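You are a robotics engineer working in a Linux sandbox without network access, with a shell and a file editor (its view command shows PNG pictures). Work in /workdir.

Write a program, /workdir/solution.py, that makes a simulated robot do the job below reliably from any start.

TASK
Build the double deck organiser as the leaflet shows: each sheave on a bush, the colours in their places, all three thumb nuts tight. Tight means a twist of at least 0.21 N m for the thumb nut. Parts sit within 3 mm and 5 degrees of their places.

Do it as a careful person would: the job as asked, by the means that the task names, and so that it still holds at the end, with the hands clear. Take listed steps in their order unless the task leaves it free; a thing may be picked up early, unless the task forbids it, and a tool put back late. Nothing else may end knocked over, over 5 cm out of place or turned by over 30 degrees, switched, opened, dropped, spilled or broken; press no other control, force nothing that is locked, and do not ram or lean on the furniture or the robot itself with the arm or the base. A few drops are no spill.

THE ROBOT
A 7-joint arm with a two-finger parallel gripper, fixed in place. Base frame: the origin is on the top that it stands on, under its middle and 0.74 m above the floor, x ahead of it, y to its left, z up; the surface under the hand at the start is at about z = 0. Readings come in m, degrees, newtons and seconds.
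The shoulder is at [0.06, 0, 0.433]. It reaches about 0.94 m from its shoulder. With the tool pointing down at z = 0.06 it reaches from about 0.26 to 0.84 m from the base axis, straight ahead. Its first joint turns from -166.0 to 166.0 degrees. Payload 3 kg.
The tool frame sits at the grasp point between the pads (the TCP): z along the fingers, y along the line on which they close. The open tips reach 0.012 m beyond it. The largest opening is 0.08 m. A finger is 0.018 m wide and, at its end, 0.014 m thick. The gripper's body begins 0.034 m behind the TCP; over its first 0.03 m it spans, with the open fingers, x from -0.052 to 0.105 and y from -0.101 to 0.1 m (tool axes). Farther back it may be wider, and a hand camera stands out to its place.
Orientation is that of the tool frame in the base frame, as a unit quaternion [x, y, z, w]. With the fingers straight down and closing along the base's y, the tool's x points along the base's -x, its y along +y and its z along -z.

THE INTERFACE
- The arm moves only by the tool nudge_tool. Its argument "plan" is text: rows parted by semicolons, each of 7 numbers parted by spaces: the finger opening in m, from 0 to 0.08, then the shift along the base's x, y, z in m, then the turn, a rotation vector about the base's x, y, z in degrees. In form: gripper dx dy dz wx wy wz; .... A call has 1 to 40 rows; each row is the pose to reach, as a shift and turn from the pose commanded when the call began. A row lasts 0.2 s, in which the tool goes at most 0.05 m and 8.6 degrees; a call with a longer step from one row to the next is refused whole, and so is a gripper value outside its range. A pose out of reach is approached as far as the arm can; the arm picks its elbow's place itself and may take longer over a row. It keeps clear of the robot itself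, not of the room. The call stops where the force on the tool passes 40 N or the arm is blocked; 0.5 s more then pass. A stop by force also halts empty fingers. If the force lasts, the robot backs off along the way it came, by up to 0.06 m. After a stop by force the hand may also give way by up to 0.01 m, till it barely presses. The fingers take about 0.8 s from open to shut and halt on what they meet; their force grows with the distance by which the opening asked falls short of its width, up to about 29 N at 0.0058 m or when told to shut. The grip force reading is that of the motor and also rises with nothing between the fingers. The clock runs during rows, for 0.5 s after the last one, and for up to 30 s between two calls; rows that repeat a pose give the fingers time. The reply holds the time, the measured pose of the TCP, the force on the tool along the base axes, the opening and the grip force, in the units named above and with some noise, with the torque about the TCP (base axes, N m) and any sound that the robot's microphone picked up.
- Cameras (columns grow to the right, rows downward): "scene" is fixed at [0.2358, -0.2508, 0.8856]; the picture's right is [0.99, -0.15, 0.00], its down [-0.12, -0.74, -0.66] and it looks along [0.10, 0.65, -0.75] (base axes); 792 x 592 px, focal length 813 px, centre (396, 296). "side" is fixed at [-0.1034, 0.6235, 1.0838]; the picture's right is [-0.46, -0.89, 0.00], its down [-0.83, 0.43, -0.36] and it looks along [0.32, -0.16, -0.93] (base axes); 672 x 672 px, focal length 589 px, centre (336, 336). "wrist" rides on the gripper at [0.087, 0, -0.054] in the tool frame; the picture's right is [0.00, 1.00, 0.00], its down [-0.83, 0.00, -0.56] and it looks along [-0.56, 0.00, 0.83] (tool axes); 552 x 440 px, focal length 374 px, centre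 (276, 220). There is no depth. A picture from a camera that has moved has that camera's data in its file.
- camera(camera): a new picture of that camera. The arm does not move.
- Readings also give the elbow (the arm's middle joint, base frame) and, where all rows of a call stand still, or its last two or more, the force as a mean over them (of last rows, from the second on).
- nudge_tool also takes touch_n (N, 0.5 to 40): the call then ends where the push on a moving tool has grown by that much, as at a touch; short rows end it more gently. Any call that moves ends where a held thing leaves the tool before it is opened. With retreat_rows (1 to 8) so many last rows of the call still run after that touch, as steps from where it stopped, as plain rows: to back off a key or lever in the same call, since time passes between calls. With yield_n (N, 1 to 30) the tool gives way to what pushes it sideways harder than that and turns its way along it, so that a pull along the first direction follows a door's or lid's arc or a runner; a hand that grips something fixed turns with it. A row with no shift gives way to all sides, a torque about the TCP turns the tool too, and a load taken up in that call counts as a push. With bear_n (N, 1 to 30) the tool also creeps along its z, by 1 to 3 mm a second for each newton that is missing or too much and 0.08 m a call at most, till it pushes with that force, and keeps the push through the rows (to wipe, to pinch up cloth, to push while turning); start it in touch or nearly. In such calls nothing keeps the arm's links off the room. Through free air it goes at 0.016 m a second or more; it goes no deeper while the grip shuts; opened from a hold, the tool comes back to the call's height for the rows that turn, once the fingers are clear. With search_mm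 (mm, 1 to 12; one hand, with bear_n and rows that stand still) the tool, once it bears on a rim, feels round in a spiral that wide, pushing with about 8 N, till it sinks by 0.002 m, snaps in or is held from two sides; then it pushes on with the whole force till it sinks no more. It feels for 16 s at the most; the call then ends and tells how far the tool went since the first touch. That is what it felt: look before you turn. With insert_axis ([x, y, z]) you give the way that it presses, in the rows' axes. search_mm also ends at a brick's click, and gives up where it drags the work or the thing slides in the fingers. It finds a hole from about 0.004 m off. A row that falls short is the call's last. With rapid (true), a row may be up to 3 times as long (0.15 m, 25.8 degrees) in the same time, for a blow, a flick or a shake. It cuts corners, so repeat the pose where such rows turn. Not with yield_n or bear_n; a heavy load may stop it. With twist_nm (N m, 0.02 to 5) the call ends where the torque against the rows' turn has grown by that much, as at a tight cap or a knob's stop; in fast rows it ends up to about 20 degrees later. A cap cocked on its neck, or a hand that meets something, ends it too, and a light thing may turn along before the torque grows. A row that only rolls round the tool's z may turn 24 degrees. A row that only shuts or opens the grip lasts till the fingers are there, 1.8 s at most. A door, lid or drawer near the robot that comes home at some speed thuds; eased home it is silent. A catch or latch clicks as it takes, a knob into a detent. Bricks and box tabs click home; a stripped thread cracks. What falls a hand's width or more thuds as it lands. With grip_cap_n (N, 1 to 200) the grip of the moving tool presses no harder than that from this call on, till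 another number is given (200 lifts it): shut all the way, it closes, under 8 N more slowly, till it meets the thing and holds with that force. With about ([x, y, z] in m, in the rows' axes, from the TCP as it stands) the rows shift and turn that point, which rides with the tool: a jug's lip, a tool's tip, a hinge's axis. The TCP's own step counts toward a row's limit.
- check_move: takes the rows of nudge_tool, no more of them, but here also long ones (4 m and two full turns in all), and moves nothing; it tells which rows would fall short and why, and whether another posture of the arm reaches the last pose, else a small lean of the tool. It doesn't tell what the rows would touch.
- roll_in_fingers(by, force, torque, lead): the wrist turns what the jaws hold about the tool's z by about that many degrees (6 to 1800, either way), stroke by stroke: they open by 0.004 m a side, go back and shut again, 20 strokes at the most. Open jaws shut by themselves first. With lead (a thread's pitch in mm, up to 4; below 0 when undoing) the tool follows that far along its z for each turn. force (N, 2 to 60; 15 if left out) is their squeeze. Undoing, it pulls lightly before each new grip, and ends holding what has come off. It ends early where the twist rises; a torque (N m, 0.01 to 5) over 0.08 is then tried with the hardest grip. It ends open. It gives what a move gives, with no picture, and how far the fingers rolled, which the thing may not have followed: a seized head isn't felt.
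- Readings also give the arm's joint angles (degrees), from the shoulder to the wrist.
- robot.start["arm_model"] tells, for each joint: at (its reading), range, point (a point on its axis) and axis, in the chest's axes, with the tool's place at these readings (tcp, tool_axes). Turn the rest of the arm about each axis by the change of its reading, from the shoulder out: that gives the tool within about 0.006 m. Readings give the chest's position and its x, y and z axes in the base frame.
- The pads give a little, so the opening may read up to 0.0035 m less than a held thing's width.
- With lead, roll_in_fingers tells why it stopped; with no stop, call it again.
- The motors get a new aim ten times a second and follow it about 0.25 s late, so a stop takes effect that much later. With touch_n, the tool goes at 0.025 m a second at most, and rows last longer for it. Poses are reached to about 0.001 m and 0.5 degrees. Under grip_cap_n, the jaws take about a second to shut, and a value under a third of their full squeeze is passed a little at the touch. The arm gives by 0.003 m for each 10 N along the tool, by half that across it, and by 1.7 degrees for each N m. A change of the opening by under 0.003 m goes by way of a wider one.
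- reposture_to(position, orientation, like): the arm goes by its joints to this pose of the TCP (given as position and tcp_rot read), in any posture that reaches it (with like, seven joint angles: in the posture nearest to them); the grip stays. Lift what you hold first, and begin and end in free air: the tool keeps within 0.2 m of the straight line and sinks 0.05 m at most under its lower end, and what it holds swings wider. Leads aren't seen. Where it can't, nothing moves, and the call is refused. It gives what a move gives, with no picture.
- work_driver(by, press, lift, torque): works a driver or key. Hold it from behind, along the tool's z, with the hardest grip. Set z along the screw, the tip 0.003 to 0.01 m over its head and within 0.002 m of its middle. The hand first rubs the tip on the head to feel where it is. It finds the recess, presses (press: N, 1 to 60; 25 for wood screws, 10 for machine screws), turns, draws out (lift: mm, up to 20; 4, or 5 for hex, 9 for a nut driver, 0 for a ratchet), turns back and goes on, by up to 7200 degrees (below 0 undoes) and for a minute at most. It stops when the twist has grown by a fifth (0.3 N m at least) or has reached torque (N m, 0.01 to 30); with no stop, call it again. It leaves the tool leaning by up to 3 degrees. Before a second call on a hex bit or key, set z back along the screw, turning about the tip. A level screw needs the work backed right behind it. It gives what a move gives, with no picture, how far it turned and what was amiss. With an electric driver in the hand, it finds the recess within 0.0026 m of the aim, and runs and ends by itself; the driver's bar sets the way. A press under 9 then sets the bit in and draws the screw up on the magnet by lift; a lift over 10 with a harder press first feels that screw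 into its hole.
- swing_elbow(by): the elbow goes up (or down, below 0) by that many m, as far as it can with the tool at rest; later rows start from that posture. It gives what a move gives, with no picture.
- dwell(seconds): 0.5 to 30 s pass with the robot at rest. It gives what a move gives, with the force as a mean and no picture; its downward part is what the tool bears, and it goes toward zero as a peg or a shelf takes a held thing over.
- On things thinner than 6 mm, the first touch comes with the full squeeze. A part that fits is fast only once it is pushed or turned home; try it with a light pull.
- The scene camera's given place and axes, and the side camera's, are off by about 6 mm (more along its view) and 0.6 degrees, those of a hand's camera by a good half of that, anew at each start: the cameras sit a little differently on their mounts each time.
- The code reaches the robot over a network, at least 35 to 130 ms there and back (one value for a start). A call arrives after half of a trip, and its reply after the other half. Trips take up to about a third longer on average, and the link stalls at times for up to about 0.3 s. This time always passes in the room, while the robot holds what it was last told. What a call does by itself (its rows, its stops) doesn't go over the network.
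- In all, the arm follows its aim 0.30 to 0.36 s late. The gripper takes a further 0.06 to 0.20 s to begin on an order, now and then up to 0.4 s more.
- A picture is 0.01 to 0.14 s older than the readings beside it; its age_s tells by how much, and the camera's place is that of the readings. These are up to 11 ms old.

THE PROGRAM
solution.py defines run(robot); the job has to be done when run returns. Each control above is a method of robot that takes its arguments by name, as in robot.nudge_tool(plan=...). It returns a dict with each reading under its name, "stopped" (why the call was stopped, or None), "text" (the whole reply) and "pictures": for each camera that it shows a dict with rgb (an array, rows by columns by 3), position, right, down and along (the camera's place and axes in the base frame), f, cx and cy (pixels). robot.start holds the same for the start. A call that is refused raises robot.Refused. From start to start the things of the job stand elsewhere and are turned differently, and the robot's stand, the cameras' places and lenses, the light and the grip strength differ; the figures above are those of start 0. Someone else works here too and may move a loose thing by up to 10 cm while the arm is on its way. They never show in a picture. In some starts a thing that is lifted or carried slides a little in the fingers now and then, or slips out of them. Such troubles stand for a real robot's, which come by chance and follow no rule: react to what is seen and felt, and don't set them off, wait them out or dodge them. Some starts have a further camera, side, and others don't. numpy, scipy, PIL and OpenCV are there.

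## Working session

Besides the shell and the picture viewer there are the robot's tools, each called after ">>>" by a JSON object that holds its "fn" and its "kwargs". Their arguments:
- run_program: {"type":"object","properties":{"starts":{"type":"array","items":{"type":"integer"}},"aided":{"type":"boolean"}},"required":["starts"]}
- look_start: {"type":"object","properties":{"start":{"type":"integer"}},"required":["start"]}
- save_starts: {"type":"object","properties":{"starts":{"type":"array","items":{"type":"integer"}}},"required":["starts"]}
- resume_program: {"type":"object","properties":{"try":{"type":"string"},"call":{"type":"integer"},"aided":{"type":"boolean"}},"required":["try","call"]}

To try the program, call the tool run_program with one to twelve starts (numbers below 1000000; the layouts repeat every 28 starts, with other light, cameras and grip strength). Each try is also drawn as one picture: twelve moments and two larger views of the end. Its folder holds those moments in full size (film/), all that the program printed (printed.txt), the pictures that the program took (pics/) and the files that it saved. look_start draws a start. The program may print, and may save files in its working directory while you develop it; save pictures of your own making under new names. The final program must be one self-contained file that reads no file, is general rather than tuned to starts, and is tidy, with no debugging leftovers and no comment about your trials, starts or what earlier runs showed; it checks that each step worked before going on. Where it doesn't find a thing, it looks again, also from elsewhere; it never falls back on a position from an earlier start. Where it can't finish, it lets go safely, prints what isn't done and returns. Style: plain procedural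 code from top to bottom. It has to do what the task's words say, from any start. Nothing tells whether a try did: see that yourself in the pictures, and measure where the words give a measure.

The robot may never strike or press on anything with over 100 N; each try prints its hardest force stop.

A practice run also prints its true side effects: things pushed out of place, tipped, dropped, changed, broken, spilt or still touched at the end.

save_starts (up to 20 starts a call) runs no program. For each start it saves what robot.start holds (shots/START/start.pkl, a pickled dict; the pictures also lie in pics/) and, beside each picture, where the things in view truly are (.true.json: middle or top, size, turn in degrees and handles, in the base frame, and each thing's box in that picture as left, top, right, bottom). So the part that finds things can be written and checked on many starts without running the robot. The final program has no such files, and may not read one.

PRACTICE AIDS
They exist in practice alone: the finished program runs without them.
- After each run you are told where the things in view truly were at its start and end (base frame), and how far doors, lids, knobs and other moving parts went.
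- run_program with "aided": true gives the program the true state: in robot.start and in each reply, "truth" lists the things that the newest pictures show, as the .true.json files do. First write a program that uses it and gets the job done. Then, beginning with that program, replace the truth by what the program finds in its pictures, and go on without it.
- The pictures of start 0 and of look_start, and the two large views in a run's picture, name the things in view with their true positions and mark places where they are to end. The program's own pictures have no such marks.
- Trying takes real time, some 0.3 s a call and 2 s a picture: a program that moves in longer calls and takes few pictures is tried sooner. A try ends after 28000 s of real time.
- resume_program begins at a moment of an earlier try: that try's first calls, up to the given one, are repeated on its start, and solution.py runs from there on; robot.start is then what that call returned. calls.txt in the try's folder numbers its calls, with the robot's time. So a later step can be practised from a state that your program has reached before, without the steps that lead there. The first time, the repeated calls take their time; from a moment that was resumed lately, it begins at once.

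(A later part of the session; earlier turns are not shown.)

>>> {"fn": "run_program", "kwargs": {"starts": [110,138,112,113,117,118,126,129,131,135,137,139], "aided": true}}

```text
start 110: the program ran to its end; ended at 1679 s after 643 calls; force stops 0; side effects: none; picture: runs/033_start110/film.png
truly, at the start (base frame, m): axle bush middle [0.189, -0.246, 0.008], turned 112.0 degrees; red sheave middle [0.253, -0.266, 0.007], turned -172.0 degrees; axle bush middle [0.578, -0.411, 0.008], turned 110.0 degrees; white sheave middle [0.128, -0.475, 0.007], turned 27.0 degrees; axle bush middle [0.605, -0.326, 0.008], turned -148.0 degrees; green sheave middle [0.197, -0.182, 0.007], turned 175.0 degrees; middle plate middle [0.408, -0.188, 0.017], turned -172.0 degrees; axle bush middle [0.694, -0.536, 0.008], turned -99.0 degrees; yellow sheave middle [0.272, -0.342, 0.007], turned -69.0 degrees; axle bush middle [0.484, -0.092, 0.008], turned 120.0 degrees; blue sheave middle [0.218, -0.421, 0.007], turned 101.0 degrees; axle bush middle [0.654, -0.337, 0.008], turned -32.0 degrees; black sheave middle [0.242, -0.088, 0.007], turned -20.0 degrees; cover plate middle [0.419, -0.261, 0.017], turned -172.0 degrees; thumb nut middle [0.529, -0.12, 0.008], turned 169.0 degrees; thumb nut middle [0.626, -0.412, 0.008], turned -113.0 degrees
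truly, at the end (base frame, m): axle bush middle [0.487, -0.375, 0.05], turned -103.0 degrees; red sheave middle [0.486, -0.375, 0.029], turned -146.0 degrees; axle bush middle [0.487, -0.375, 0.029], turned 165.0 degrees; white sheave middle [0.426, -0.375, 0.029], turned 42.0 degrees; axle bush middle [0.425, -0.375, 0.029], turned -149.0 degrees; green sheave middle [0.363, -0.374, 0.029], turned -92.0 degrees; middle plate middle [0.426, -0.376, 0.04], turned 180.0 degrees; yellow sheave middle [0.486, -0.375, 0.05], turned -68.0 degrees; axle bush middle [0.425, -0.375, 0.05], turned 121.0 degrees; blue sheave middle [0.426, -0.375, 0.05], turned 142.0 degrees; axle bush middle [0.363, -0.374, 0.029], turned -32.0 degrees; black sheave middle [0.363, -0.375, 0.05], turned -172.0 degrees; cover plate middle [0.425, -0.374, 0.061], turned 180.0 degrees; thumb nut middle [0.425, -0.375, 0.071], turned 25.0 degrees; thumb nut middle [0.487, -0.375, 0.071], turned -169.0 degrees; thumb nut middle [0.363, -0.375, 0.071], turned -14.0 degrees
the organiser is built and its nuts are tight

start 138: the program ran to its end; ended at 1860 s after 787 calls; force stops 0; side effects: none; picture: runs/033_start138/film.png
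truly, at the start (base frame, m): axle bush middle [0.189, -0.246, 0.008], turned 112.0 degrees; red sheave middle [0.253, -0.266, 0.007], turned -172.0 degrees; axle bush middle [0.578, -0.411, 0.008], turned 110.0 degrees; white sheave middle [0.128, -0.475, 0.007], turned 27.0 degrees; axle bush middle [0.605, -0.326, 0.008], turned -148.0 degrees; green sheave middle [0.197, -0.182, 0.007], turned 175.0 degrees; middle plate middle [0.408, -0.188, 0.017], turned -172.0 degrees; axle bush middle [0.694, -0.536, 0.008], turned -99.0 degrees; yellow sheave middle [0.272, -0.342, 0.007], turned -69.0 degrees; axle bush middle [0.484, -0.092, 0.008], turned 120.0 degrees; blue sheave middle [0.218, -0.421, 0.007], turned 101.0 degrees; axle bush middle [0.654, -0.337, 0.008], turned -32.0 degrees; black sheave middle [0.242, -0.088, 0.007], turned -20.0 degrees; cover plate middle [0.419, -0.261, 0.017], turned -172.0 degrees; thumb nut middle [0.529, -0.12, 0.008], turned 169.0 degrees; thumb nut middle [0.626, -0.412, 0.008], turned -113.0 degrees
truly, at the end (base frame, m): axle bush middle [0.487, -0.375, 0.05], turned -104.0 degrees; red sheave middle [0.488, -0.375, 0.029], turned -151.0 degrees; axle bush middle [0.487, -0.375, 0.03], turned 161.0 degrees; white sheave middle [0.425, -0.375, 0.029], turned -174.0 degrees; axle bush middle [0.425, -0.375, 0.029], turned -149.0 degrees; green sheave middle [0.363, -0.375, 0.029], turned 32.0 degrees; middle plate middle [0.425, -0.375, 0.04], turned -180.0 degrees; axle bush middle [0.363, -0.375, 0.05], turned 127.0 degrees; yellow sheave middle [0.487, -0.374, 0.05], turned -69.0 degrees; axle bush middle [0.425, -0.375, 0.05], turned 120.0 degrees; blue sheave middle [0.425, -0.375, 0.05], turned 146.0 degrees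; axle bush middle [0.363, -0.375, 0.029], turned -31.0 degrees; black sheave middle [0.362, -0.375, 0.05], turned 30.0 degrees; cover plate middle [0.425, -0.375, 0.061], turned 180.0 degrees; thumb nut middle [0.425, -0.375, 0.071], turned -155.0 degrees; thumb nut middle [0.487, -0.375, 0.071], turned -169.0 degrees
the organiser is built and its nuts are tight

start 112: the program ran to its end; ended at 1968 s after 773 calls; force stops 0; side effects: none; picture: runs/033_start112/film.png
truly, at the start (base frame, m): axle bush middle [0.061, 0.574, 0.008], turned 21.0 degrees; red sheave middle [0.236, 0.342, 0.007], turned -104.0 degrees; axle bush middle [0.335, 0.692, 0.008], turned -141.0 degrees; white sheave middle [0.529, 0.153, 0.007], turned 35.0 degrees; axle bush middle [0.436, 0.439, 0.008], turned 156.0 degrees; green sheave middle [0.065, 0.437, 0.007], turned 167.0 degrees; middle plate middle [0.19, 0.501, 0.017], turned -90.0 degrees; axle bush middle [0.39, 0.678, 0.008], turned 3.0 degrees; yellow sheave middle [0.226, 0.195, 0.007], turned -13.0 degrees; axle bush middle [0.205, 0.664, 0.008], turned 20.0 degrees; blue sheave middle [0.337, 0.225, 0.007], turned 124.0 degrees; axle bush middle [0.396, 0.627, 0.008], turned -69.0 degrees; black sheave middle [0.14, 0.304, 0.007], turned -123.0 degrees; cover plate middle [0.264, 0.5, 0.017], turned -90.0 degrees; thumb nut middle [0.284, 0.668, 0.008], turned 70.0 degrees; thumb nut middle [0.413, 0.251, 0.008], turned -103.0 degrees
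truly, at the end (base frame, m): axle bush middle [0.375, 0.363, 0.05], turned 21.0 degrees; red sheave middle [0.374, 0.487, 0.029], turned -107.0 degrees; axle bush middle [0.375, 0.487, 0.05], turned -132.0 degrees; white sheave middle [0.375, 0.425, 0.029], turned 57.0 degrees; axle bush middle [0.375, 0.487, 0.029], turned -114.0 degrees; green sheave middle [0.376, 0.363, 0.029], turned 168.0 degrees; middle plate middle [0.375, 0.426, 0.04], turned -90.0 degrees; axle bush middle [0.375, 0.363, 0.029], turned -13.0 degrees; yellow sheave middle [0.375, 0.487, 0.05], turned 102.0 degrees; axle bush middle [0.375, 0.425, 0.05], turned 18.0 degrees; blue sheave middle [0.375, 0.426, 0.05], turned 160.0 degrees; axle bush middle [0.375, 0.425, 0.029], turned -105.0 degrees; black sheave middle [0.375, 0.364, 0.05], turned -148.0 degrees; cover plate middle [0.375, 0.425, 0.061], turned -90.0 degrees; thumb nut middle [0.375, 0.363, 0.071], turned 124.0 degrees; thumb nut middle [0.375, 0.487, 0.071], turned -12.0 degrees
the red sheave left the fingers
the cover plate left the fingers
the nut left the fingers
the nut left the fingers
the organiser is built and its nuts are tight

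start 113: the program ran to its end; ended at 1398 s after 543 calls; force stops 0; side effects: none; picture: runs/033_start113/film.png
truly, at the start (base frame, m): axle bush middle [0.03, 0.427, 0.008], turned -16.0 degrees; red sheave middle [0.085, 0.32, 0.007], turned 130.0 degrees; axle bush middle [0.123, 0.539, 0.008], turned -1.0 degrees; white sheave middle [0.246, 0.28, 0.007], turned 9.0 degrees; axle bush middle [0.414, 0.254, 0.008], turned 2.0 degrees; green sheave middle [0.17, 0.244, 0.007], turned -68.0 degrees; middle plate middle [0.188, 0.425, 0.017], turned -90.0 degrees; axle bush middle [0.021, 0.545, 0.008], turned -73.0 degrees; yellow sheave middle [0.272, 0.158, 0.007], turned -90.0 degrees; axle bush middle [0.089, 0.404, 0.008], turned -51.0 degrees; blue sheave middle [0.321, 0.243, 0.007], turned 14.0 degrees; axle bush middle [0.27, 0.55, 0.008], turned 123.0 degrees; black sheave middle [0.531, 0.132, 0.007], turned 81.0 degrees; cover plate middle [0.262, 0.425, 0.017], turned -90.0 degrees; thumb nut middle [0.395, 0.644, 0.008], turned -132.0 degrees; thumb nut middle [0.092, 0.676, 0.008], turned 96.0 degrees
truly, at the end (base frame, m): axle bush middle [0.375, 0.425, 0.05], turned -16.0 degrees; red sheave middle [0.375, 0.488, 0.029], turned 85.0 degrees; axle bush middle [0.375, 0.363, 0.029], turned -5.0 degrees; white sheave middle [0.374, 0.425, 0.029], turned 11.0 degrees; axle bush middle [0.374, 0.425, 0.029], turned 94.0 degrees; green sheave middle [0.375, 0.363, 0.029], turned -83.0 degrees; middle plate middle [0.375, 0.426, 0.04], turned -90.0 degrees; axle bush middle [0.375, 0.363, 0.05], turned -73.0 degrees; yellow sheave middle [0.374, 0.488, 0.05], turned -19.0 degrees; axle bush middle [0.375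, 0.487, 0.05], turned -52.0 degrees; blue sheave middle [0.374, 0.425, 0.05], turned 11.0 degrees; axle bush middle [0.375, 0.488, 0.029], turned 117.0 degrees; black sheave middle [0.375, 0.363, 0.05], turned 102.0 degrees; cover plate middle [0.374, 0.426, 0.061], turned -90.0 degrees; thumb nut middle [0.375, 0.425, 0.071], turned 180.0 degrees; thumb nut middle [0.375, 0.363, 0.071], turned 71.0 degrees
the organiser is built and its nuts are tight

start 117: the program ran to its end; ended at 1447 s after 565 calls; force stops 0; side effects: none; picture: runs/033_start117/film.png
truly, at the start (base frame, m): axle bush middle [0.107, 0.496, 0.008], turned 95.0 degrees; red sheave middle [0.177, 0.234, 0.007], turned -88.0 degrees; axle bush middle [0.265, 0.534, 0.008], turned 113.0 degrees; white sheave middle [0.449, 0.101, 0.007], turned -51.0 degrees; axle bush middle [0.449, 0.278, 0.008], turned -92.0 degrees; green sheave middle [0.304, 0.222, 0.007], turned -121.0 degrees; middle plate middle [0.188, 0.375, 0.017], turned -90.0 degrees; axle bush middle [0.294, 0.659, 0.008], turned -99.0 degrees; yellow sheave middle [0.29, 0.121, 0.007], turned 169.0 degrees; axle bush middle [0.347, 0.557, 0.008], turned -83.0 degrees; blue sheave middle [0.392, 0.182, 0.007], turned 105.0 degrees; axle bush middle [0.475, 0.633, 0.008], turned -72.0 degrees; black sheave middle [0.055, 0.402, 0.007], turned -51.0 degrees; cover plate middle [0.262, 0.375, 0.017], turned -90.0 degrees; thumb nut middle [0.397, 0.54, 0.008], turned -25.0 degrees; thumb nut middle [0.439, 0.415, 0.008], turned 173.0 degrees
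truly, at the end (base frame, m): axle bush middle [0.375, 0.375, 0.05], turned 94.0 degrees; red sheave middle [0.375, 0.438, 0.029], turned -28.0 degrees; axle bush middle [0.375, 0.313, 0.029], turned 114.0 degrees; white sheave middle [0.375, 0.376, 0.029], turned -40.0 degrees; axle bush middle [0.375, 0.438, 0.029], turned -8.0 degrees; green sheave middle [0.374, 0.313, 0.029], turned -121.0 degrees; middle plate middle [0.375, 0.375, 0.04], turned -90.0 degrees; axle bush middle [0.375, 0.313, 0.05], turned 140.0 degrees; yellow sheave middle [0.375, 0.438, 0.05], turned -169.0 degrees; axle bush middle [0.375, 0.375, 0.029], turned -113.0 degrees; blue sheave middle [0.375, 0.375, 0.05], turned 130.0 degrees; axle bush middle [0.375, 0.438, 0.05], turned -104.0 degrees; black sheave middle [0.374, 0.314, 0.05], turned -57.0 degrees; cover plate middle [0.375, 0.375, 0.061], turned -90.0 degrees; thumb nut middle [0.375, 0.375, 0.071], turned 175.0 degrees; thumb nut middle [0.375, 0.437, 0.071], turned -120.0 degrees
the bush left the fingers
the organiser is built and its nuts are tight

start 118: the program ran to its end; ended at 1432 s after 550 calls; force stops 0; side effects: none; picture: runs/033_start118/film.png
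truly, at the start (base frame, m): axle bush middle [0.432, 0.535, 0.008], turned -130.0 degrees; red sheave middle [0.206, 0.277, 0.007], turned -77.0 degrees; axle bush middle [0.107, 0.358, 0.008], turned -75.0 degrees; white sheave middle [0.301, 0.257, 0.007], turned -112.0 degrees; axle bush middle [0.259, 0.342, 0.008], turned 44.0 degrees; green sheave middle [0.092, 0.263, 0.007], turned -60.0 degrees; middle plate middle [0.205, 0.475, 0.017], turned -91.0 degrees; axle bush middle [0.081, 0.675, 0.008], turned -147.0 degrees; yellow sheave middle [0.238, 0.165, 0.007], turned -47.0 degrees; axle bush middle [0.387, 0.599, 0.008], turned 68.0 degrees; blue sheave middle [0.417, 0.245, 0.007], turned 164.0 degrees; axle bush middle [0.173, 0.682, 0.008], turned 15.0 degrees; black sheave middle [0.037, 0.518, 0.007], turned 58.0 degrees; cover plate middle [0.279, 0.473, 0.017], turned -91.0 degrees; thumb nut middle [0.201, 0.624, 0.008], turned -48.0 degrees; thumb nut middle [0.442, 0.452, 0.008], turned 110.0 degrees
truly, at the end (base frame, m): axle bush middle [0.375, 0.488, 0.029], turned -50.0 degrees; red sheave middle [0.375, 0.488, 0.029], turned -77.0 degrees; white sheave middle [0.375, 0.425, 0.029], turned -101.0 degrees; axle bush middle [0.375, 0.425, 0.029], turned 56.0 degrees; green sheave middle [0.375, 0.364, 0.029], turned -97.0 degrees; middle plate middle [0.375, 0.425, 0.04], turned -90.0 degrees; axle bush middle [0.375, 0.364, 0.05], turned -147.0 degrees; yellow sheave middle [0.375, 0.488, 0.05], turned 109.0 degrees; axle bush middle [0.375, 0.364, 0.029], turned 103.0 degrees; blue sheave middle [0.375, 0.425, 0.05], turned -86.0 degrees; axle bush middle [0.375, 0.425, 0.05], turned 11.0 degrees; black sheave middle [0.374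, 0.364, 0.05], turned 58.0 degrees; cover plate middle [0.375, 0.425, 0.061], turned -90.0 degrees; thumb nut middle [0.375, 0.363, 0.071], turned 15.0 degrees; thumb nut middle [0.375, 0.487, 0.071], turned 173.0 degrees; thumb nut middle [0.375, 0.425, 0.071], turned -80.0 degrees
the organiser is built and its nuts are tight

start 126: the program ran to its end; ended at 1479 s after 587 calls; force stops 0; side effects: none; picture: runs/033_start126/film.png
truly, at the start (base frame, m): axle bush middle [0.239, 0.664, 0.008], turned 20.0 degrees; red sheave middle [0.121, 0.386, 0.007], turned 4.0 degrees; axle bush middle [0.136, 0.509, 0.008], turned 29.0 degrees; white sheave middle [0.514, 0.136, 0.007], turned 93.0 degrees; axle bush middle [0.034, 0.493, 0.008], turned -137.0 degrees; green sheave middle [0.247, 0.187, 0.007], turned -145.0 degrees; middle plate middle [0.207, 0.416, 0.017], turned -95.0 degrees; axle bush middle [0.205, 0.588, 0.008], turned 179.0 degrees; yellow sheave middle [0.402, 0.151, 0.007], turned 75.0 degrees; axle bush middle [0.185, 0.55, 0.008], turned -18.0 degrees; blue sheave middle [0.395, 0.233, 0.007], turned -179.0 degrees; axle bush middle [0.295, 0.566, 0.008], turned 72.0 degrees; black sheave middle [0.201, 0.275, 0.007], turned -85.0 degrees; cover plate middle [0.281, 0.409, 0.017], turned -95.0 degrees; thumb nut middle [0.148, 0.613, 0.008], turned 48.0 degrees; thumb nut middle [0.421, 0.679, 0.008], turned 113.0 degrees
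truly, at the end (base frame, m): axle bush middle [0.375, 0.425, 0.05], turned 20.0 degrees; red sheave middle [0.375, 0.488, 0.029], turned -51.0 degrees; axle bush middle [0.375, 0.487, 0.05], turned 29.0 degrees; white sheave middle [0.375, 0.425, 0.029], turned -123.0 degrees; axle bush middle [0.375, 0.363, 0.05], turned -126.0 degrees; green sheave middle [0.375, 0.363, 0.029], turned -6.0 degrees; middle plate middle [0.375, 0.425, 0.04], turned -90.0 degrees; axle bush middle [0.375, 0.364, 0.029], turned 169.0 degrees; yellow sheave middle [0.376, 0.488, 0.05], turned 71.0 degrees; axle bush middle [0.375, 0.425, 0.029], turned -17.0 degrees; blue sheave middle [0.375, 0.425, 0.05], turned -149.0 degrees; axle bush middle [0.375, 0.487, 0.029], turned 71.0 degrees; black sheave middle [0.374, 0.362, 0.05], turned -84.0 degrees; cover plate middle [0.374, 0.426, 0.061], turned -90.0 degrees; thumb nut middle [0.375, 0.363, 0.071], turned 22.0 degrees; thumb nut middle [0.375, 0.425, 0.071], turned 88.0 degrees
the bush left the fingers
the organiser is built and its nuts are tight

start 129: the program ran to its end; ended at 1303 s after 501 calls; force stops 0; side effects: none; picture: runs/033_start129/film.png
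truly, at the start (base frame, m): axle bush middle [0.121, 0.551, 0.008], turned -33.0 degrees; red sheave middle [0.039, 0.486, 0.007], turned 0.0 degrees; axle bush middle [0.431, 0.662, 0.008], turned 106.0 degrees; white sheave middle [0.469, 0.136, 0.007], turned -58.0 degrees; axle bush middle [0.204, 0.219, 0.008], turned 133.0 degrees; middle plate middle [0.193, 0.473, 0.017], turned -84.0 degrees; axle bush middle [0.37, 0.64, 0.008], turned -4.0 degrees; yellow sheave middle [0.269, 0.297, 0.007], turned 38.0 degrees; axle bush middle [0.289, 0.678, 0.008], turned -63.0 degrees; blue sheave middle [0.378, 0.226, 0.007], turned -147.0 degrees; axle bush middle [0.169, 0.638, 0.008], turned 2.0 degrees; black sheave middle [0.276, 0.179, 0.007], turned -131.0 degrees; cover plate middle [0.266, 0.481, 0.017], turned -84.0 degrees; thumb nut middle [0.05, 0.597, 0.008], turned -26.0 degrees; thumb nut middle [0.361, 0.593, 0.008], turned -122.0 degrees; thumb nut middle [0.24, 0.657, 0.008], turned -55.0 degrees
truly, at the end (base frame, m): axle bush middle [0.375, 0.425, 0.05], turned -63.0 degrees; red sheave middle [0.375, 0.487, 0.029], turned 0.0 degrees; axle bush middle [0.375, 0.425, 0.029], turned 91.0 degrees; white sheave middle [0.374, 0.425, 0.029], turned -43.0 degrees; axle bush middle [0.375, 0.487, 0.05], turned -123.0 degrees; green sheave middle [0.375, 0.363, 0.029], turned 65.0 degrees; middle plate middle [0.375, 0.425, 0.04], turned -90.0 degrees; axle bush middle [0.375, 0.487, 0.03], turned -10.0 degrees; yellow sheave middle [0.375, 0.487, 0.05], turned 43.0 degrees; axle bush middle [0.375, 0.363, 0.029], turned -43.0 degrees; blue sheave middle [0.376, 0.425, 0.05], turned -176.0 degrees; axle bush middle [0.375, 0.364, 0.05],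 turned 1.0 degrees; black sheave middle [0.375, 0.363, 0.05], turned -121.0 degrees; cover plate middle [0.375, 0.425, 0.061], turned -90.0 degrees; thumb nut middle [0.375, 0.363, 0.071], turned -53.0 degrees; thumb nut middle [0.375, 0.487, 0.071], turned -114.0 degrees
the organiser is built and its nuts are tight

start 131: the program ran to its end; ended at 1462 s after 559 calls; force stops 0; side effects: none; picture: runs/033_start131/film.png
truly, at the start (base frame, m): axle bush middle [0.567, 0.407, 0.008], turned 11.0 degrees; red sheave middle [0.339, 0.042, 0.007], turned 124.0 degrees; axle bush middle [0.588, -0.031, 0.008], turned 8.0 degrees; white sheave middle [0.466, -0.253, 0.007], turned 71.0 degrees; axle bush middle [0.396, 0.384, 0.008], turned -156.0 degrees; green sheave middle [0.348, 0.269, 0.007], turned -76.0 degrees; middle plate middle [0.459, 0.184, 0.017], turned -133.0 degrees; axle bush middle [0.446, 0.332, 0.008], turned 13.0 degrees; yellow sheave middle [0.369, -0.103, 0.007], turned -126.0 degrees; axle bush middle [0.565, 0.261, 0.008], turned 116.0 degrees; blue sheave middle [0.428, -0.153, 0.007], turned 68.0 degrees; axle bush middle [0.674, 0.166, 0.008], turned -15.0 degrees; black sheave middle [0.25, 0.093, 0.007], turned 151.0 degrees; cover plate middle [0.513, 0.133, 0.017], turned -133.0 degrees; thumb nut middle [0.713, 0.203, 0.008], turned -91.0 degrees; thumb nut middle [0.748, 0.133, 0.008], turned 147.0 degrees
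truly, at the end (base frame, m): axle bush middle [0.566, 0.036, 0.05], turned 11.0 degrees; red sheave middle [0.609, 0.08, 0.029], turned 124.0 degrees; white sheave middle [0.566, 0.035, 0.029], turned 101.0 degrees; axle bush middle [0.522, -0.009, 0.05], turned 173.0 degrees; green sheave middle [0.523, -0.009, 0.029], turned -77.0 degrees; middle plate middle [0.566, 0.036, 0.04], turned -135.0 degrees; axle bush middle [0.61, 0.079, 0.05], turned 13.0 degrees; yellow sheave middle [0.61, 0.079, 0.05], turned 24.0 degrees; axle bush middle [0.522, -0.008, 0.03], turned 116.0 degrees; blue sheave middle [0.566, 0.035, 0.05], turned 123.0 degrees; axle bush middle [0.566, 0.036, 0.03], turned -4.0 degrees; black sheave middle [0.522, -0.009, 0.05], turned 31.0 degrees; cover plate middle [0.565, 0.035, 0.061], turned -135.0 degrees; thumb nut middle [0.566, 0.035, 0.071], turned -106.0 degrees; thumb nut middle [0.61, 0.079, 0.071], turned -164.0 degrees; thumb nut middle [0.522, -0.009, 0.071], turned 113.0 degrees
the organiser is built and its nuts are tight

start 135: the program ran to its end; ended at 1537 s after 592 calls; force stops 0; side effects: none; picture: runs/033_start135/film.png
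truly, at the start (base frame, m): axle bush middle [0.51, 0.275, 0.008], turned 66.0 degrees; red sheave middle [0.377, 0.003, 0.007], turned -150.0 degrees; axle bush middle [0.82, 0.096, 0.008], turned -143.0 degrees; white sheave middle [0.326, -0.079, 0.007], turned -20.0 degrees; axle bush middle [0.543, 0.248, 0.008], turned 29.0 degrees; green sheave middle [0.212, 0.033, 0.007], turned -108.0 degrees; middle plate middle [0.449, 0.155, 0.017], turned -132.0 degrees; axle bush middle [0.494, 0.376, 0.008], turned -74.0 degrees; yellow sheave middle [0.44, -0.119, 0.007], turned -120.0 degrees; axle bush middle [0.483, 0.324, 0.008], turned 84.0 degrees; blue sheave middle [0.344, 0.229, 0.007], turned 18.0 degrees; axle bush middle [0.416, 0.369, 0.008], turned -69.0 degrees; black sheave middle [0.298, 0.071, 0.007], turned -50.0 degrees; cover plate middle [0.504, 0.105, 0.017], turned -132.0 degrees; thumb nut middle [0.62, 0.355, 0.008], turned -7.0 degrees; thumb nut middle [0.63, 0.207, 0.008], turned 55.0 degrees
truly, at the end (base frame, m): axle bush middle [0.566, 0.035, 0.029], turned 45.0 degrees; red sheave middle [0.61, 0.079, 0.029], turned -149.0 degrees; axle bush middle [0.522, -0.009, 0.029], turned -130.0 degrees; white sheave middle [0.566, 0.036, 0.029], turned -11.0 degrees; axle bush middle [0.609, 0.079, 0.029], turned 61.0 degrees; green sheave middle [0.522, -0.009, 0.029], turned 137.0 degrees; middle plate middle [0.565, 0.035, 0.04], turned -135.0 degrees; axle bush middle [0.566, 0.035, 0.05], turned -42.0 degrees; yellow sheave middle [0.61, 0.079, 0.05], turned -75.0 degrees; axle bush middle [0.61, 0.079, 0.05], turned 85.0 degrees; blue sheave middle [0.566, 0.035, 0.05], turned 18.0 degrees; axle bush middle [0.522, -0.008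, 0.05], turned -69.0 degrees; black sheave middle [0.522, -0.009, 0.05], turned -50.0 degrees; cover plate middle [0.565, 0.035, 0.061], turned -136.0 degrees; thumb nut middle [0.522, -0.009, 0.071], turned -31.0 degrees; thumb nut middle [0.61, 0.079, 0.071], turned 30.0 degrees
the bush left the fingers
the bush left the fingers
the organiser is built and its nuts are tight

start 137: the program ran to its end; ended at 1553 s after 600 calls; force stops 0; side effects: none; picture: runs/033_start137/film.png
truly, at the start (base frame, m): axle bush middle [0.637, -0.261, 0.008], turned 15.0 degrees; red sheave middle [0.247, -0.293, 0.007], turned 34.0 degrees; axle bush middle [0.593, -0.411, 0.008], turned 12.0 degrees; white sheave middle [0.141, -0.519, 0.007], turned -57.0 degrees; axle bush middle [0.399, -0.442, 0.008], turned 71.0 degrees; green sheave middle [0.173, -0.203, 0.007], turned -168.0 degrees; middle plate middle [0.411, -0.194, 0.017], turned -178.0 degrees; axle bush middle [0.573, -0.325, 0.008], turned 35.0 degrees; yellow sheave middle [0.152, -0.401, 0.007], turned -4.0 degrees; axle bush middle [0.393, -0.107, 0.008], turned -134.0 degrees; blue sheave middle [0.16, -0.316, 0.007], turned 79.0 degrees; axle bush middle [0.58, -0.148, 0.008], turned -62.0 degrees; black sheave middle [0.253, -0.188, 0.007], turned -163.0 degrees; cover plate middle [0.413, -0.268, 0.017], turned -178.0 degrees; thumb nut middle [0.324, -0.076, 0.008], turned 160.0 degrees; thumb nut middle [0.672, -0.35, 0.008], turned 171.0 degrees
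truly, at the end (base frame, m): axle bush middle [0.487, -0.375, 0.05], turned 15.0 degrees; red sheave middle [0.487, -0.375, 0.029], turned 34.0 degrees; axle bush middle [0.363, -0.375, 0.029], turned 77.0 degrees; white sheave middle [0.425, -0.375, 0.029], turned -37.0 degrees; green sheave middle [0.364, -0.375, 0.029], turned -56.0 degrees; middle plate middle [0.426, -0.375, 0.04], turned -180.0 degrees; axle bush middle [0.425, -0.375, 0.029], turned 33.0 degrees; yellow sheave middle [0.487, -0.375, 0.05], turned -104.0 degrees; axle bush middle [0.425, -0.375, 0.05], turned -134.0 degrees; blue sheave middle [0.425, -0.375, 0.05], turned -57.0 degrees; axle bush middle [0.363, -0.375, 0.05], turned -62.0 degrees; black sheave middle [0.363, -0.375, 0.05], turned -163.0 degrees; cover plate middle [0.425, -0.375, 0.061], turned -180.0 degrees; thumb nut middle [0.425, -0.375, 0.071], turned -30.0 degrees; thumb nut middle [0.487, -0.375, 0.071], turned 147.0 degrees; thumb nut middle [0.363, -0.375, 0.071], turned 40.0 degrees
the organiser is built and its nuts are tight

start 139: the program ran to its end; ended at 1537 s after 649 calls; force stops 0; side effects: none; picture: runs/033_start139/film.png
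truly, at the start (base frame, m): axle bush middle [0.342, 0.586, 0.008], turned 13.0 degrees; red sheave middle [0.376, 0.262, 0.007], turned 135.0 degrees; axle bush middle [0.295, 0.488, 0.008], turned -177.0 degrees; white sheave middle [0.336, 0.175, 0.007], turned -91.0 degrees; axle bush middle [0.298, 0.688, 0.008], turned -70.0 degrees; green sheave middle [0.166, 0.217, 0.007], turned -68.0 degrees; middle plate middle [0.154, 0.438, 0.017], turned -89.0 degrees; axle bush middle [0.434, 0.473, 0.008], turned 19.0 degrees; yellow sheave middle [0.254, 0.165, 0.007], turned -92.0 degrees; axle bush middle [0.416, 0.643, 0.008], turned 31.0 degrees; blue sheave middle [0.441, 0.155, 0.007], turned 52.0 degrees; axle bush middle [0.17, 0.574, 0.008], turned -73.0 degrees; black sheave middle [0.282, 0.285, 0.007], turned 0.0 degrees; cover plate middle [0.228, 0.439, 0.017], turned -89.0 degrees; thumb nut middle [0.286, 0.614, 0.008], turned 67.0 degrees; thumb nut middle [0.135, 0.628, 0.008], turned 23.0 degrees
truly, at the end (base frame, m): axle bush middle [0.375, 0.363, 0.029], turned 18.0 degrees; red sheave middle [0.375, 0.488, 0.029], turned 135.0 degrees; axle bush middle [0.375, 0.425, 0.029], turned -74.0 degrees; white sheave middle [0.376, 0.425, 0.029], turned -91.0 degrees; axle bush middle [0.375, 0.363, 0.05], turned -80.0 degrees; green sheave middle [0.376, 0.364, 0.029], turned -22.0 degrees; middle plate middle [0.375, 0.425, 0.04], turned -90.0 degrees; axle bush middle [0.375, 0.487, 0.03], turned 105.0 degrees; yellow sheave middle [0.375, 0.488, 0.05], turned -35.0 degrees; axle bush middle [0.375, 0.487, 0.05], turned 0.0 degrees; blue sheave middle [0.375, 0.425, 0.05], turned 56.0 degrees; axle bush middle [0.375, 0.425, 0.05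], turned -73.0 degrees; black sheave middle [0.375, 0.364, 0.05], turned 5.0 degrees; cover plate middle [0.375, 0.425, 0.061], turned -90.0 degrees; thumb nut middle [0.375, 0.425, 0.071], turned 48.0 degrees; thumb nut middle [0.375, 0.363, 0.071], turned -11.0 degrees
the green sheave left the fingers
the organiser is built and its nuts are tight
```

```bash
cd /workdir; ls runs/033_start110 | grep -v "^d[0-9]"; for s in 110 138; do echo == $s; grep -E "drag|setdown|LOSS|search|repos|catch" runs/033_start$s/log.txt | cut -c1-190; done; cat sd.sh; grep -c . runs/033_start*/log.txt; grep -h "twist" runs/033_start*/log.txt | grep "^#" | awk '{print $3,$4,$NF}' | tr '\n' ';'
```

```text
calls.txt
film
film.png
log.txt
pics
printed.txt
solution.py
== 110
  199 repos 1 {'position': [0.31487801003862115, -0.2779421500854414, 0.36], 'orientation': [0.35375871175774404, 0.9353367168327679, 0.0, 0.0], 'like': [np.float64(-41.43477572024772), -10.
  222 repos 1 {'position': [0.31487801003862115, -0.2779421500854414, 0.36], 'orientation': [0.35375871175774404, 0.9353367168327679, 0.0, 0.0], 'like': [np.float64(-41.43477572024772), -10.
#61 drag name=bush choice={'cost': np.float64(20.837), 'pose': array([  0.687,  -0.561,   0.065, -15.   , -50.   , -12.   ]), 'opening': np.float64(0.08), 'way': array([-0.   ,  0.048,  0.  
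#64 setdown choice={'cost': np.float64(-0.436), 'pose': array([ 0.371, -0.087,  0.018, 10.   ,  0.   , -6.   ])} lean=-6
  408 nudge 3 {'bear_n': 8.0, 'search_mm': 5.0} t773/945 [0.4861, -0.3749, 0.0588] F[1.7, 0.1, 0.3] o0.049 j3 2 j7 -38 el 0.60 stopped in row 3: it sank and bears again, or is held from two 
#77 catch n=1 stopped=stopped in row 3: it sank and bears again, or is held from two sides; the commanded pose is now the measured one under=0.043
  484 repos 1 {'position': [0.31487801003862115, -0.2779421500854414, 0.36], 'orientation': [0.35375871175774404, 0.9353367168327679, 0.0, 0.0], 'like': [np.float64(-41.43477572024772), -10.
#126 setdown choice={'cost': np.float64(-0.604), 'pose': array([  0.274,  -0.271,   0.018,  -0.   ,   0.   , -12.   ])} lean=-12
== 138
#29 search name=white sheave place=[ 0.127 -0.475  0.008] (0.1081,-0.5403,0.0070 t0 s0.91 err[0 1 0] T0)
#32 setdown choice={'cost': np.float64(0.148), 'pose': array([   0.186,   -0.332,    0.019, -150.   ,    0.   ,  -18.   ])} lean=-18
#64 drag name=bush choice={'cost': np.float64(8.605), 'pose': array([  0.687,  -0.557,   0.066,   0.   , -54.   ,   0.   ]), 'opening': np.float64(0.08), 'way': array([0.   , 0.048, 0.   ])}
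#67 setdown choice={'cost': np.float64(-0.411), 'pose': array([ 0.37 , -0.087,  0.018, -0.   ,  0.   , -6.   ])} lean=-6
  646 nudge 3 {'bear_n': 8.0, 'search_mm': 5.0} t1106/1192 [0.3683, -0.3758, 0.0693] F[-0.7, 0.7, 1.5] o0.0484 j3 -12 j7 -74 el 0.64 stopped in row 3: it sank and bears again, or is held fro
#96 catch n=1 stopped=stopped in row 3: it sank and bears again, or is held from two sides; the commanded pose is now the measured one under=0.053
#98 catch n=2 stopped=None under=0.0528
  650 nudge 3 {'bear_n': 8.0, 'search_mm': 2.0} t1122/1232 [0.3674, -0.3743, 0.0691] F[-1.0, -1.2, 0.7] o0.0486 j3 -11 j7 -75 el 0.64 stopped in row 3: it sank and bears again, or is held fr
#100 catch n=3 stopped=stopped in row 3: it sank and bears again, or is held from two sides; the commanded pose is now the measured one under=0.0528
#102 catch n=4 stopped=None under=0.0524
#!/bin/bash
for d in "$@"; do echo "== $d"; grep "^#" $d/log.txt | grep -v " close \| inhand \| slide \| insert \| roll \| LOSS \| survey " | sed "s/np.float64//g; s/  */ /g; s/name=//; s/exp=([^)]*)//; s/choice=//; s/array//g; s/'//g; s/ plate//; s/cost: //; s/opening/o/; s/pose: //; s/\(place=[^)]*)\).*/\1/; s/width=[^ ]* //" | cut -c1-${W:-130}; done
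runs/033_start110/log.txt:585
runs/033_start112/log.txt:673
runs/033_start113/log.txt:510
runs/033_start117/log.txt:526
runs/033_start118/log.txt:503
runs/033_start126/log.txt:541
runs/033_start129/log.txt:473
runs/033_start131/log.txt:513
runs/033_start135/log.txt:542
runs/033_start137/log.txt:546
runs/033_start138/log.txt:723
runs/033_start139/log.txt:590
rolled=201.0 stopped=the -0.2983];before=0.02 turned=-0.91 after=-0.16;rolled=128.0 stopped=the 0.4117];before=-0.04 turned=-32.0 after=0.07;before=-0.13 turned=-7.94 after=-0.08;rolled=181.0 stopped=the 0.2753];before=0.05 turned=-16.43 after=-0.2;rolled=203.0 stopped=the 0.6952];before=-0.02 turned=-32.0 after=0.04;before=-0.03 turned=-15.08 after=-0.02;rolled=181.0 stopped=the 0.1597];before=0.01 turned=-11.92 after=-0.08;rolled=182.0 stopped=the 0.5587];before=0.04 turned=-32.0 after=0.29;before=0.09 turned=-32.0 after=0.25;before=0.15 turned=0.21 after=0.0;rolled=201.0 stopped=the -1.2361];before=-0.01 turned=-6.92 after=-0.1;rolled=181.0 stopped=the ];before=0.0 turned=-3.67 after=-0.09;rolled=181.0 stopped=the 0.9239];before=0.0 turned=-22.01 after=-0.15;rolled=181.0 stopped=the ];before=-0.04 turned=-32.0 after=0.28;before=0.1 turned=-1.1 after=-0.26;rolled=181.0 stopped=the 0.1169];before=-0.04 turned=-32.0 after=0.0;before=0.0 turned=-8.03 after=-0.18;rolled=1.0 stopped=the -0.6667];before=-0.03 turned=-29.7 after=0.04;rolled=201.0 stopped=the -0.7746];before=-0.05 turned=-9.1 after=-0.18;rolled=201.0 stopped=the 0.6652];before=-0.09 turned=-22.56 after=-0.16;rolled=181.0 stopped=the -0.3328];before=0.09 turned=-0.54 after=-0.13;rolled=202.0 stopped=the -1.1812];before=0.03 turned=-26.6 after=-0.08;rolled=181.0 stopped=the ];before=0.13 turned=-6.39 after=-0.04;rolled=181.0 stopped=the -0.8257];before=-0.07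 turned=-11.75 after=0.05;rolled=209.0 stopped=the 0.4094];before=0.05 turned=-0.56 after=-0.03;rolled=198.0 stopped=the 0.5058];before=-0.02 turned=-17.55 after=-0.05;rolled=182.0 stopped=the -0.5725];before=-0.08 turned=-32.0 after=0.28;before=0.21 turned=-0.65 after=-0.06;rolled=181.0 stopped=the -1.1967];before=-0.03 turned=-32.0 after=0.37;before=0.1 turned=-1.64 after=-0.02;rolled=181.0 stopped=the -0.5333];before=0.06 turned=-2.15 after=-0.05;rolled=181.0 stopped=the -0.6018];before=0.1 turned=-1.48 after=0.0;rolled=181.0 stopped=the -1.0567];before=-0.08 turned=-32.0 after=0.14;before=-0.05 turned=-32.0 after=0.11;before=0.07 turned=-16.72 after=-0.01;rolled=181.0 stopped=the 0.3702];before=0.1 turned=-0.2 after=0.01;rolled=181.0 stopped=the 0.8102];before=0.05 turned=-18.57 after=-0.05;rolled=181.0 stopped=the -0.2955];before=0.0 turned=-5.61 after=-0.18;rolled=128.0 stopped=the 0.5635];before=0.01 turned=-6.99 after=-0.06;rolled=181.0 stopped=the ];before=-0.06 turned=-23.73 after=0.0;rolled=201.0 stopped=the -0.3616];before=-0.01 turned=-22.31 after=-0.07;rolled=128.0 stopped=the ];before=0.02 turned=-32.0 after=0.04;before=0.0 turned=-7.97 after=0.06;rolled=128.0 stopped=the -0.0805];before=-0.02 turned=-32.0 after=-0.03;before=-0.02 turned=-9.0 after=0.07;rolled=202.0 stopped=the 0.0544];before=0.06 turned=-9.08 after=0.03;rolled=181.0 stopped=the 0.3113];before=-0.01 turned=-14.59 after=-0.2;rolled=187.0 stopped=the 0.6929];before=-0.01 turned=-13.78 after=-0.01;
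```

View /workdir/runs/033_start138/film.png

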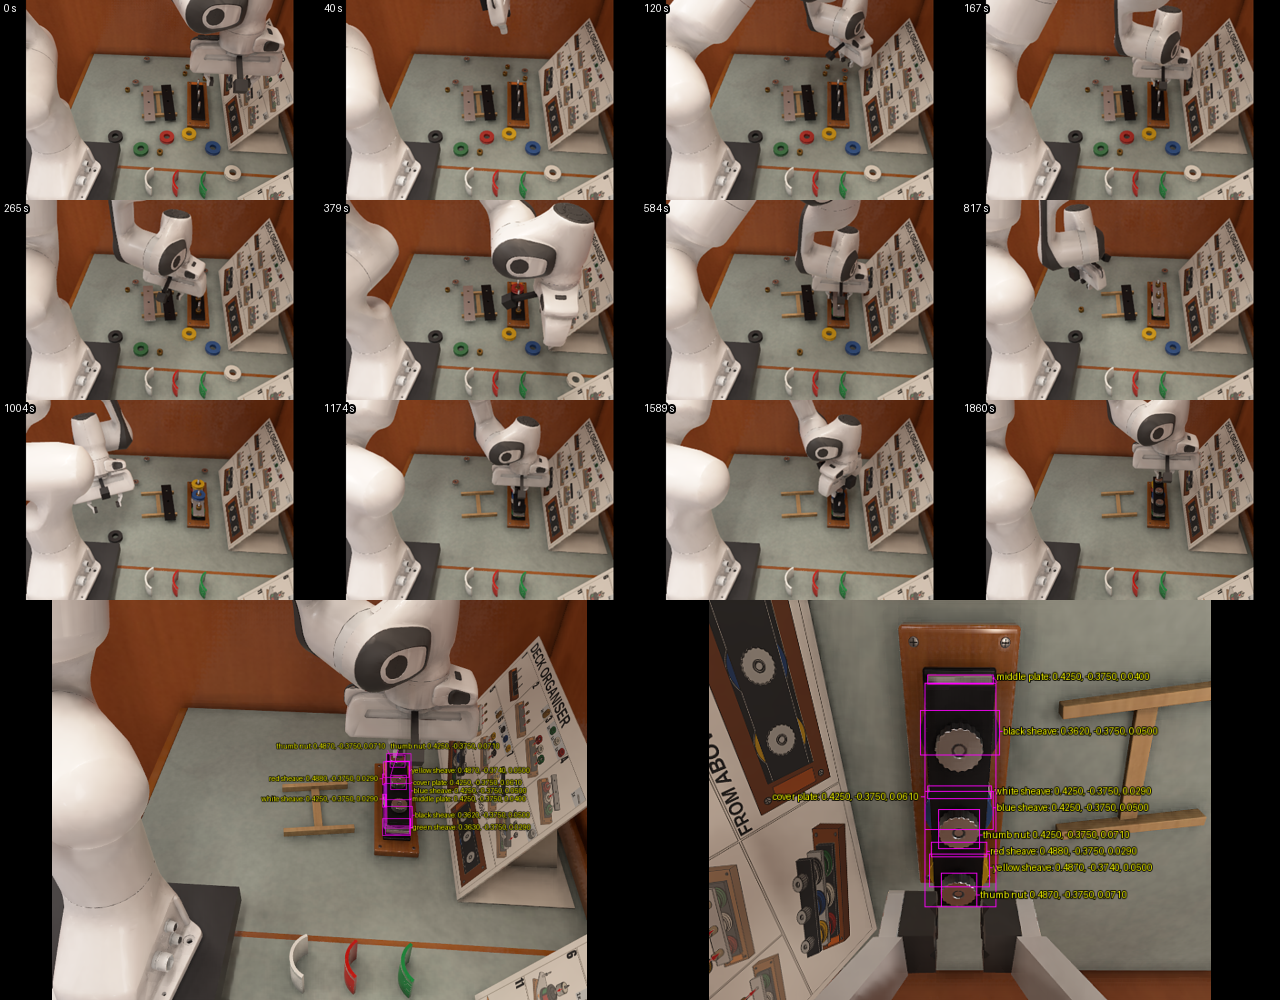

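```bash
cd /workdir; cat src/z_nut.py; ls runs | head -60 | tr '\n' ' '; grep -A12 -m1 "^#.* roll" runs/033_start118/log.txt | cut -c1-260; grep -B3 -A8 "before=0.15 turned=0.21" runs/033_start1*/log.txt | cut -c23-280
```

```text
_leave = leave
def leave(job):
    if not job["steps"]:
        robot = job["robot"]; out = open("nut.txt", "w")
        def nut_yaw(stud):
            r = robot.camera(camera="wrist"); c = on_base(job["base"], [stud, 0, 0.071])
            T = [t for t in r["truth"] if t["name"] == "thumb nut" and np.linalg.norm(t["centre"] - c) < 0.01]
            return T[0]["yaw"] if T else None
        def torque():
            v = [job["reading"]["ft_torque"][2]]
            for _ in range(2):
                job["reading"] = robot.dwell(seconds=0.5); v.append(job["reading"]["ft_torque"][2])
            return np.round(v, 2)
        def sweep(stud, sign, n, step):
            set_fingers(job, 0.04); set_fingers(job, 0.0); y0 = job["pose"][3]
            print("sweep", stud, sign, "grip", job["reading"]["gripper_force"], file=out)
            for k in range(n + 1):
                t = torque(); yaw = Rotation.from_matrix(measured_axes(job) @ TOOL_DOWN).as_euler("ZXY", degrees=True)[0]
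                print(" ", k * step, round(wrap(yaw - y0), 1), t, job["reading"]["opening"], job["reading"]["force"], nut_yaw(stud) if k % 2 == 0 else "", file=out, flush=True)
                if abs(t.mean()) > 0.45: break
                send(job, (job["pose"] - [0, 0, 0, sign * step, 0, 0])[None])
            set_fingers(job, 0.04); print("  open", nut_yaw(stud), file=out); move(job, np.r_[job["pose"][:3], y0, 0, 0])
        for stud, plan in zip(STUDS, ((1,), (-1, -1, 1, 1), (1, -1))):
            go_over_stud(job, stud, STUD_TOP + 0.035, TIP * UP)
            grip_again(job, new_part("nut", UP, np.eye(3), 1), stud, 0.064); job["held"] = None
            for sign in plan: sweep(stud, sign, 14, 2.0)
            rise_to(job, 0.13)
    _leave(job)
003_start3 004_start0 005_start0 006_start0 006_start1 006_start13 006_start19 006_start3 006_start7 007_start1 008_start0 008_start3 009_start19 010_start1 011_start1 012_start0 012_start13 012_start21 013_start15 013_start2 013_start23 013_start26 013_start9 014_start1 015_start3 016_start0 016_start23 016_start26 016_start3 017_start0 017_start1 017_start2 017_start3 017_start4 017_start5 017_start6 017_start7 018_start6 019_start10 019_start11 019_start12 019_start17 019_start18 019_start22 019_start24 019_start8 020_start26 021_start2 021_start4 022_start26 022_start4 023_start11 023_start13 023_start23 023_start27 023_start4 023_start9 024_start27 024_start3 025_start0 #101 roll rolled=1070.0 stopped=None pose=[  0.3748   0.4873   0.083  -80.1839   0.0693   0.8073]
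  458 roll_ 1 {'force': 25, 'by': 1473.55644920683, 'torque': 0.18, 'lead': 1.25} t912/1063 [0.3748, 0.4868, 0.0805] F[0.6, -0.5, 0.2] o0.0415 j3 -15 j7 119 el 0.61  
#102 roll rolled=900.0 stopped=None pose=[  0.3748   0.4868   0.0805 -79.776    0.7772   0.5002]
  459 roll_ 1 {'force': 25, 'by': 753.5564492068291, 'torque': 0.18, 'lead': 1.25} t948/1108 [0.3747, 0.4869, 0.0791] F[0.6, 0.7, 0.0] o0.0415 j3 12 j7 -3 el 0.61 the twist at the wrist rose to the torque asked for 
#103 roll rolled=201.0 stopped=the twist at the wrist rose to the torque asked for pose=[ 0.3747  0.4869  0.0791 75.4564 -0.3095 -0.7746]
  460 nudge 1  t950/1109 [0.3747, 0.4869, 0.0791] F[0.1, 0.3, -0.6] o0.0397 j3 12 j7 -3 el 0.61  
  461 nudge 7  t952/1110 [0.3751, 0.4864, 0.0791] F[0.9, 0.2, -0.4] o0.0397 j3 18 j7 -28 el 0.61  
  462 nudge 1  t953/1112 [0.375, 0.4864, 0.0791] F[-0.1, -0.3, 1.1] o0.0266 j3 18 j7 -28 el 0.61  
  463 nudge 40 {'twist_nm': 0.41} t957/1122 [0.3749, 0.4867, 0.0791] F[-0.6, -0.5, -1.1] o0.0266 j3 17 j7 -20 el 0.61 stopped in row 14: the torque grew by the amount asked; the commanded pose is now the measured one 
#104 twist before=-0.05 turned=-9.1 stopped=stopped in row 14: the torque grew by the amount asked; the commanded pose is now the measured one after=-0.18
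  464 nudge 1  t958/1124 [0.3749, 0.4866, 0.079] F[0.1, -0.2, -0.5] o0.0354 j3 17 j7 -21 el 0.60  
  465 nudge 3  t960/1124 [0.3756, 0.4868, 0.1091] F[0.4, 0.4, 0.4] o0.0354 j3 19 j7 -22 el 0.63  
  466 nudge 2  t961/1126 [0.3751, 0.4881, 0.1093] F[0.3, -0.4, -0.6] o0.0134 j3 18 j7 -16 el 0.62  
txt-  764 nudge 7  t1955/2045 [0.3748, 0.3628, 0.0797] F[0.5, -0.1, 0.6] o0.04 j3 12 j7 -33 el 0.65  
txt-  765 nudge 1  t1956/2047 [0.3749, 0.3628, 0.0796] F[0.4, -0.9, -0.2] o0.0268 j3 12 j7 -33 el 0.65  
txt-  766 nudge 40 {'twist_nm': 0.18000000000000002} t1957/2050 [0.3748, 0.3628, 0.0796] F[0.0, -1.1, 1.4] o0.0268 j3 12 j7 -33 el 0.65 stopped in row 3: the torque grew by the amount asked; the commanded pose is now the measured one 
txt:#160 twist before=0.15 turned=0.21 stopped=stopped in row 3: the torque grew by the amount asked; the commanded pose is now the measured one after=0.0
txt-  767 nudge 1  t1958/2051 [0.3748, 0.3628, 0.0796] F[-0.3, 0.3, -1.1] o0.0357 j3 12 j7 -33 el 0.65  
txt-  768 nudge 3  t1960/2051 [0.3749, 0.3618, 0.1089] F[-0.4, -0.9, -0.7] o0.0357 j3 16 j7 -35 el 0.67  
txt-  769 nudge 4  t1961/2052 [0.3756, 0.3634, 0.1088] F[0.4, -0.6, 0.0] o0.0134 j3 13 j7 -22 el 0.67  
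txt-  770 nudge 1  t1962/2052 [0.3755, 0.3634, 0.1087] F[-0.4, -0.4, -0.4] o0.0134 j3 13 j7 -22 el 0.67  
txt-  771 nudge 11 {'touch_n': 6.0} t1965/2055 [0.3753, 0.3633, 0.0913] F[0.2, 1.2, 0.2] o0.0134 j3 11 j7 -21 el 0.66 stopped in row 11: TOUCH 
txt-#161 feel name=nut excess=0.3 force=[0.2, 1.2, 0.2] touched=True
txt-  772 nudge 3  t1966/2056 [0.3738, 0.3623, 0.1207] F[-0.5, 0.2, 0.4] o0.0134 j3 14 j7 -23 el 0.67  
txt-  773 nudge 6  t1968/2057 [0.376, 0.3624, 0.1991] F[0.5, -0.1, 0.6] o0.0134 j3 24 j7 -31 el 0.72  
```

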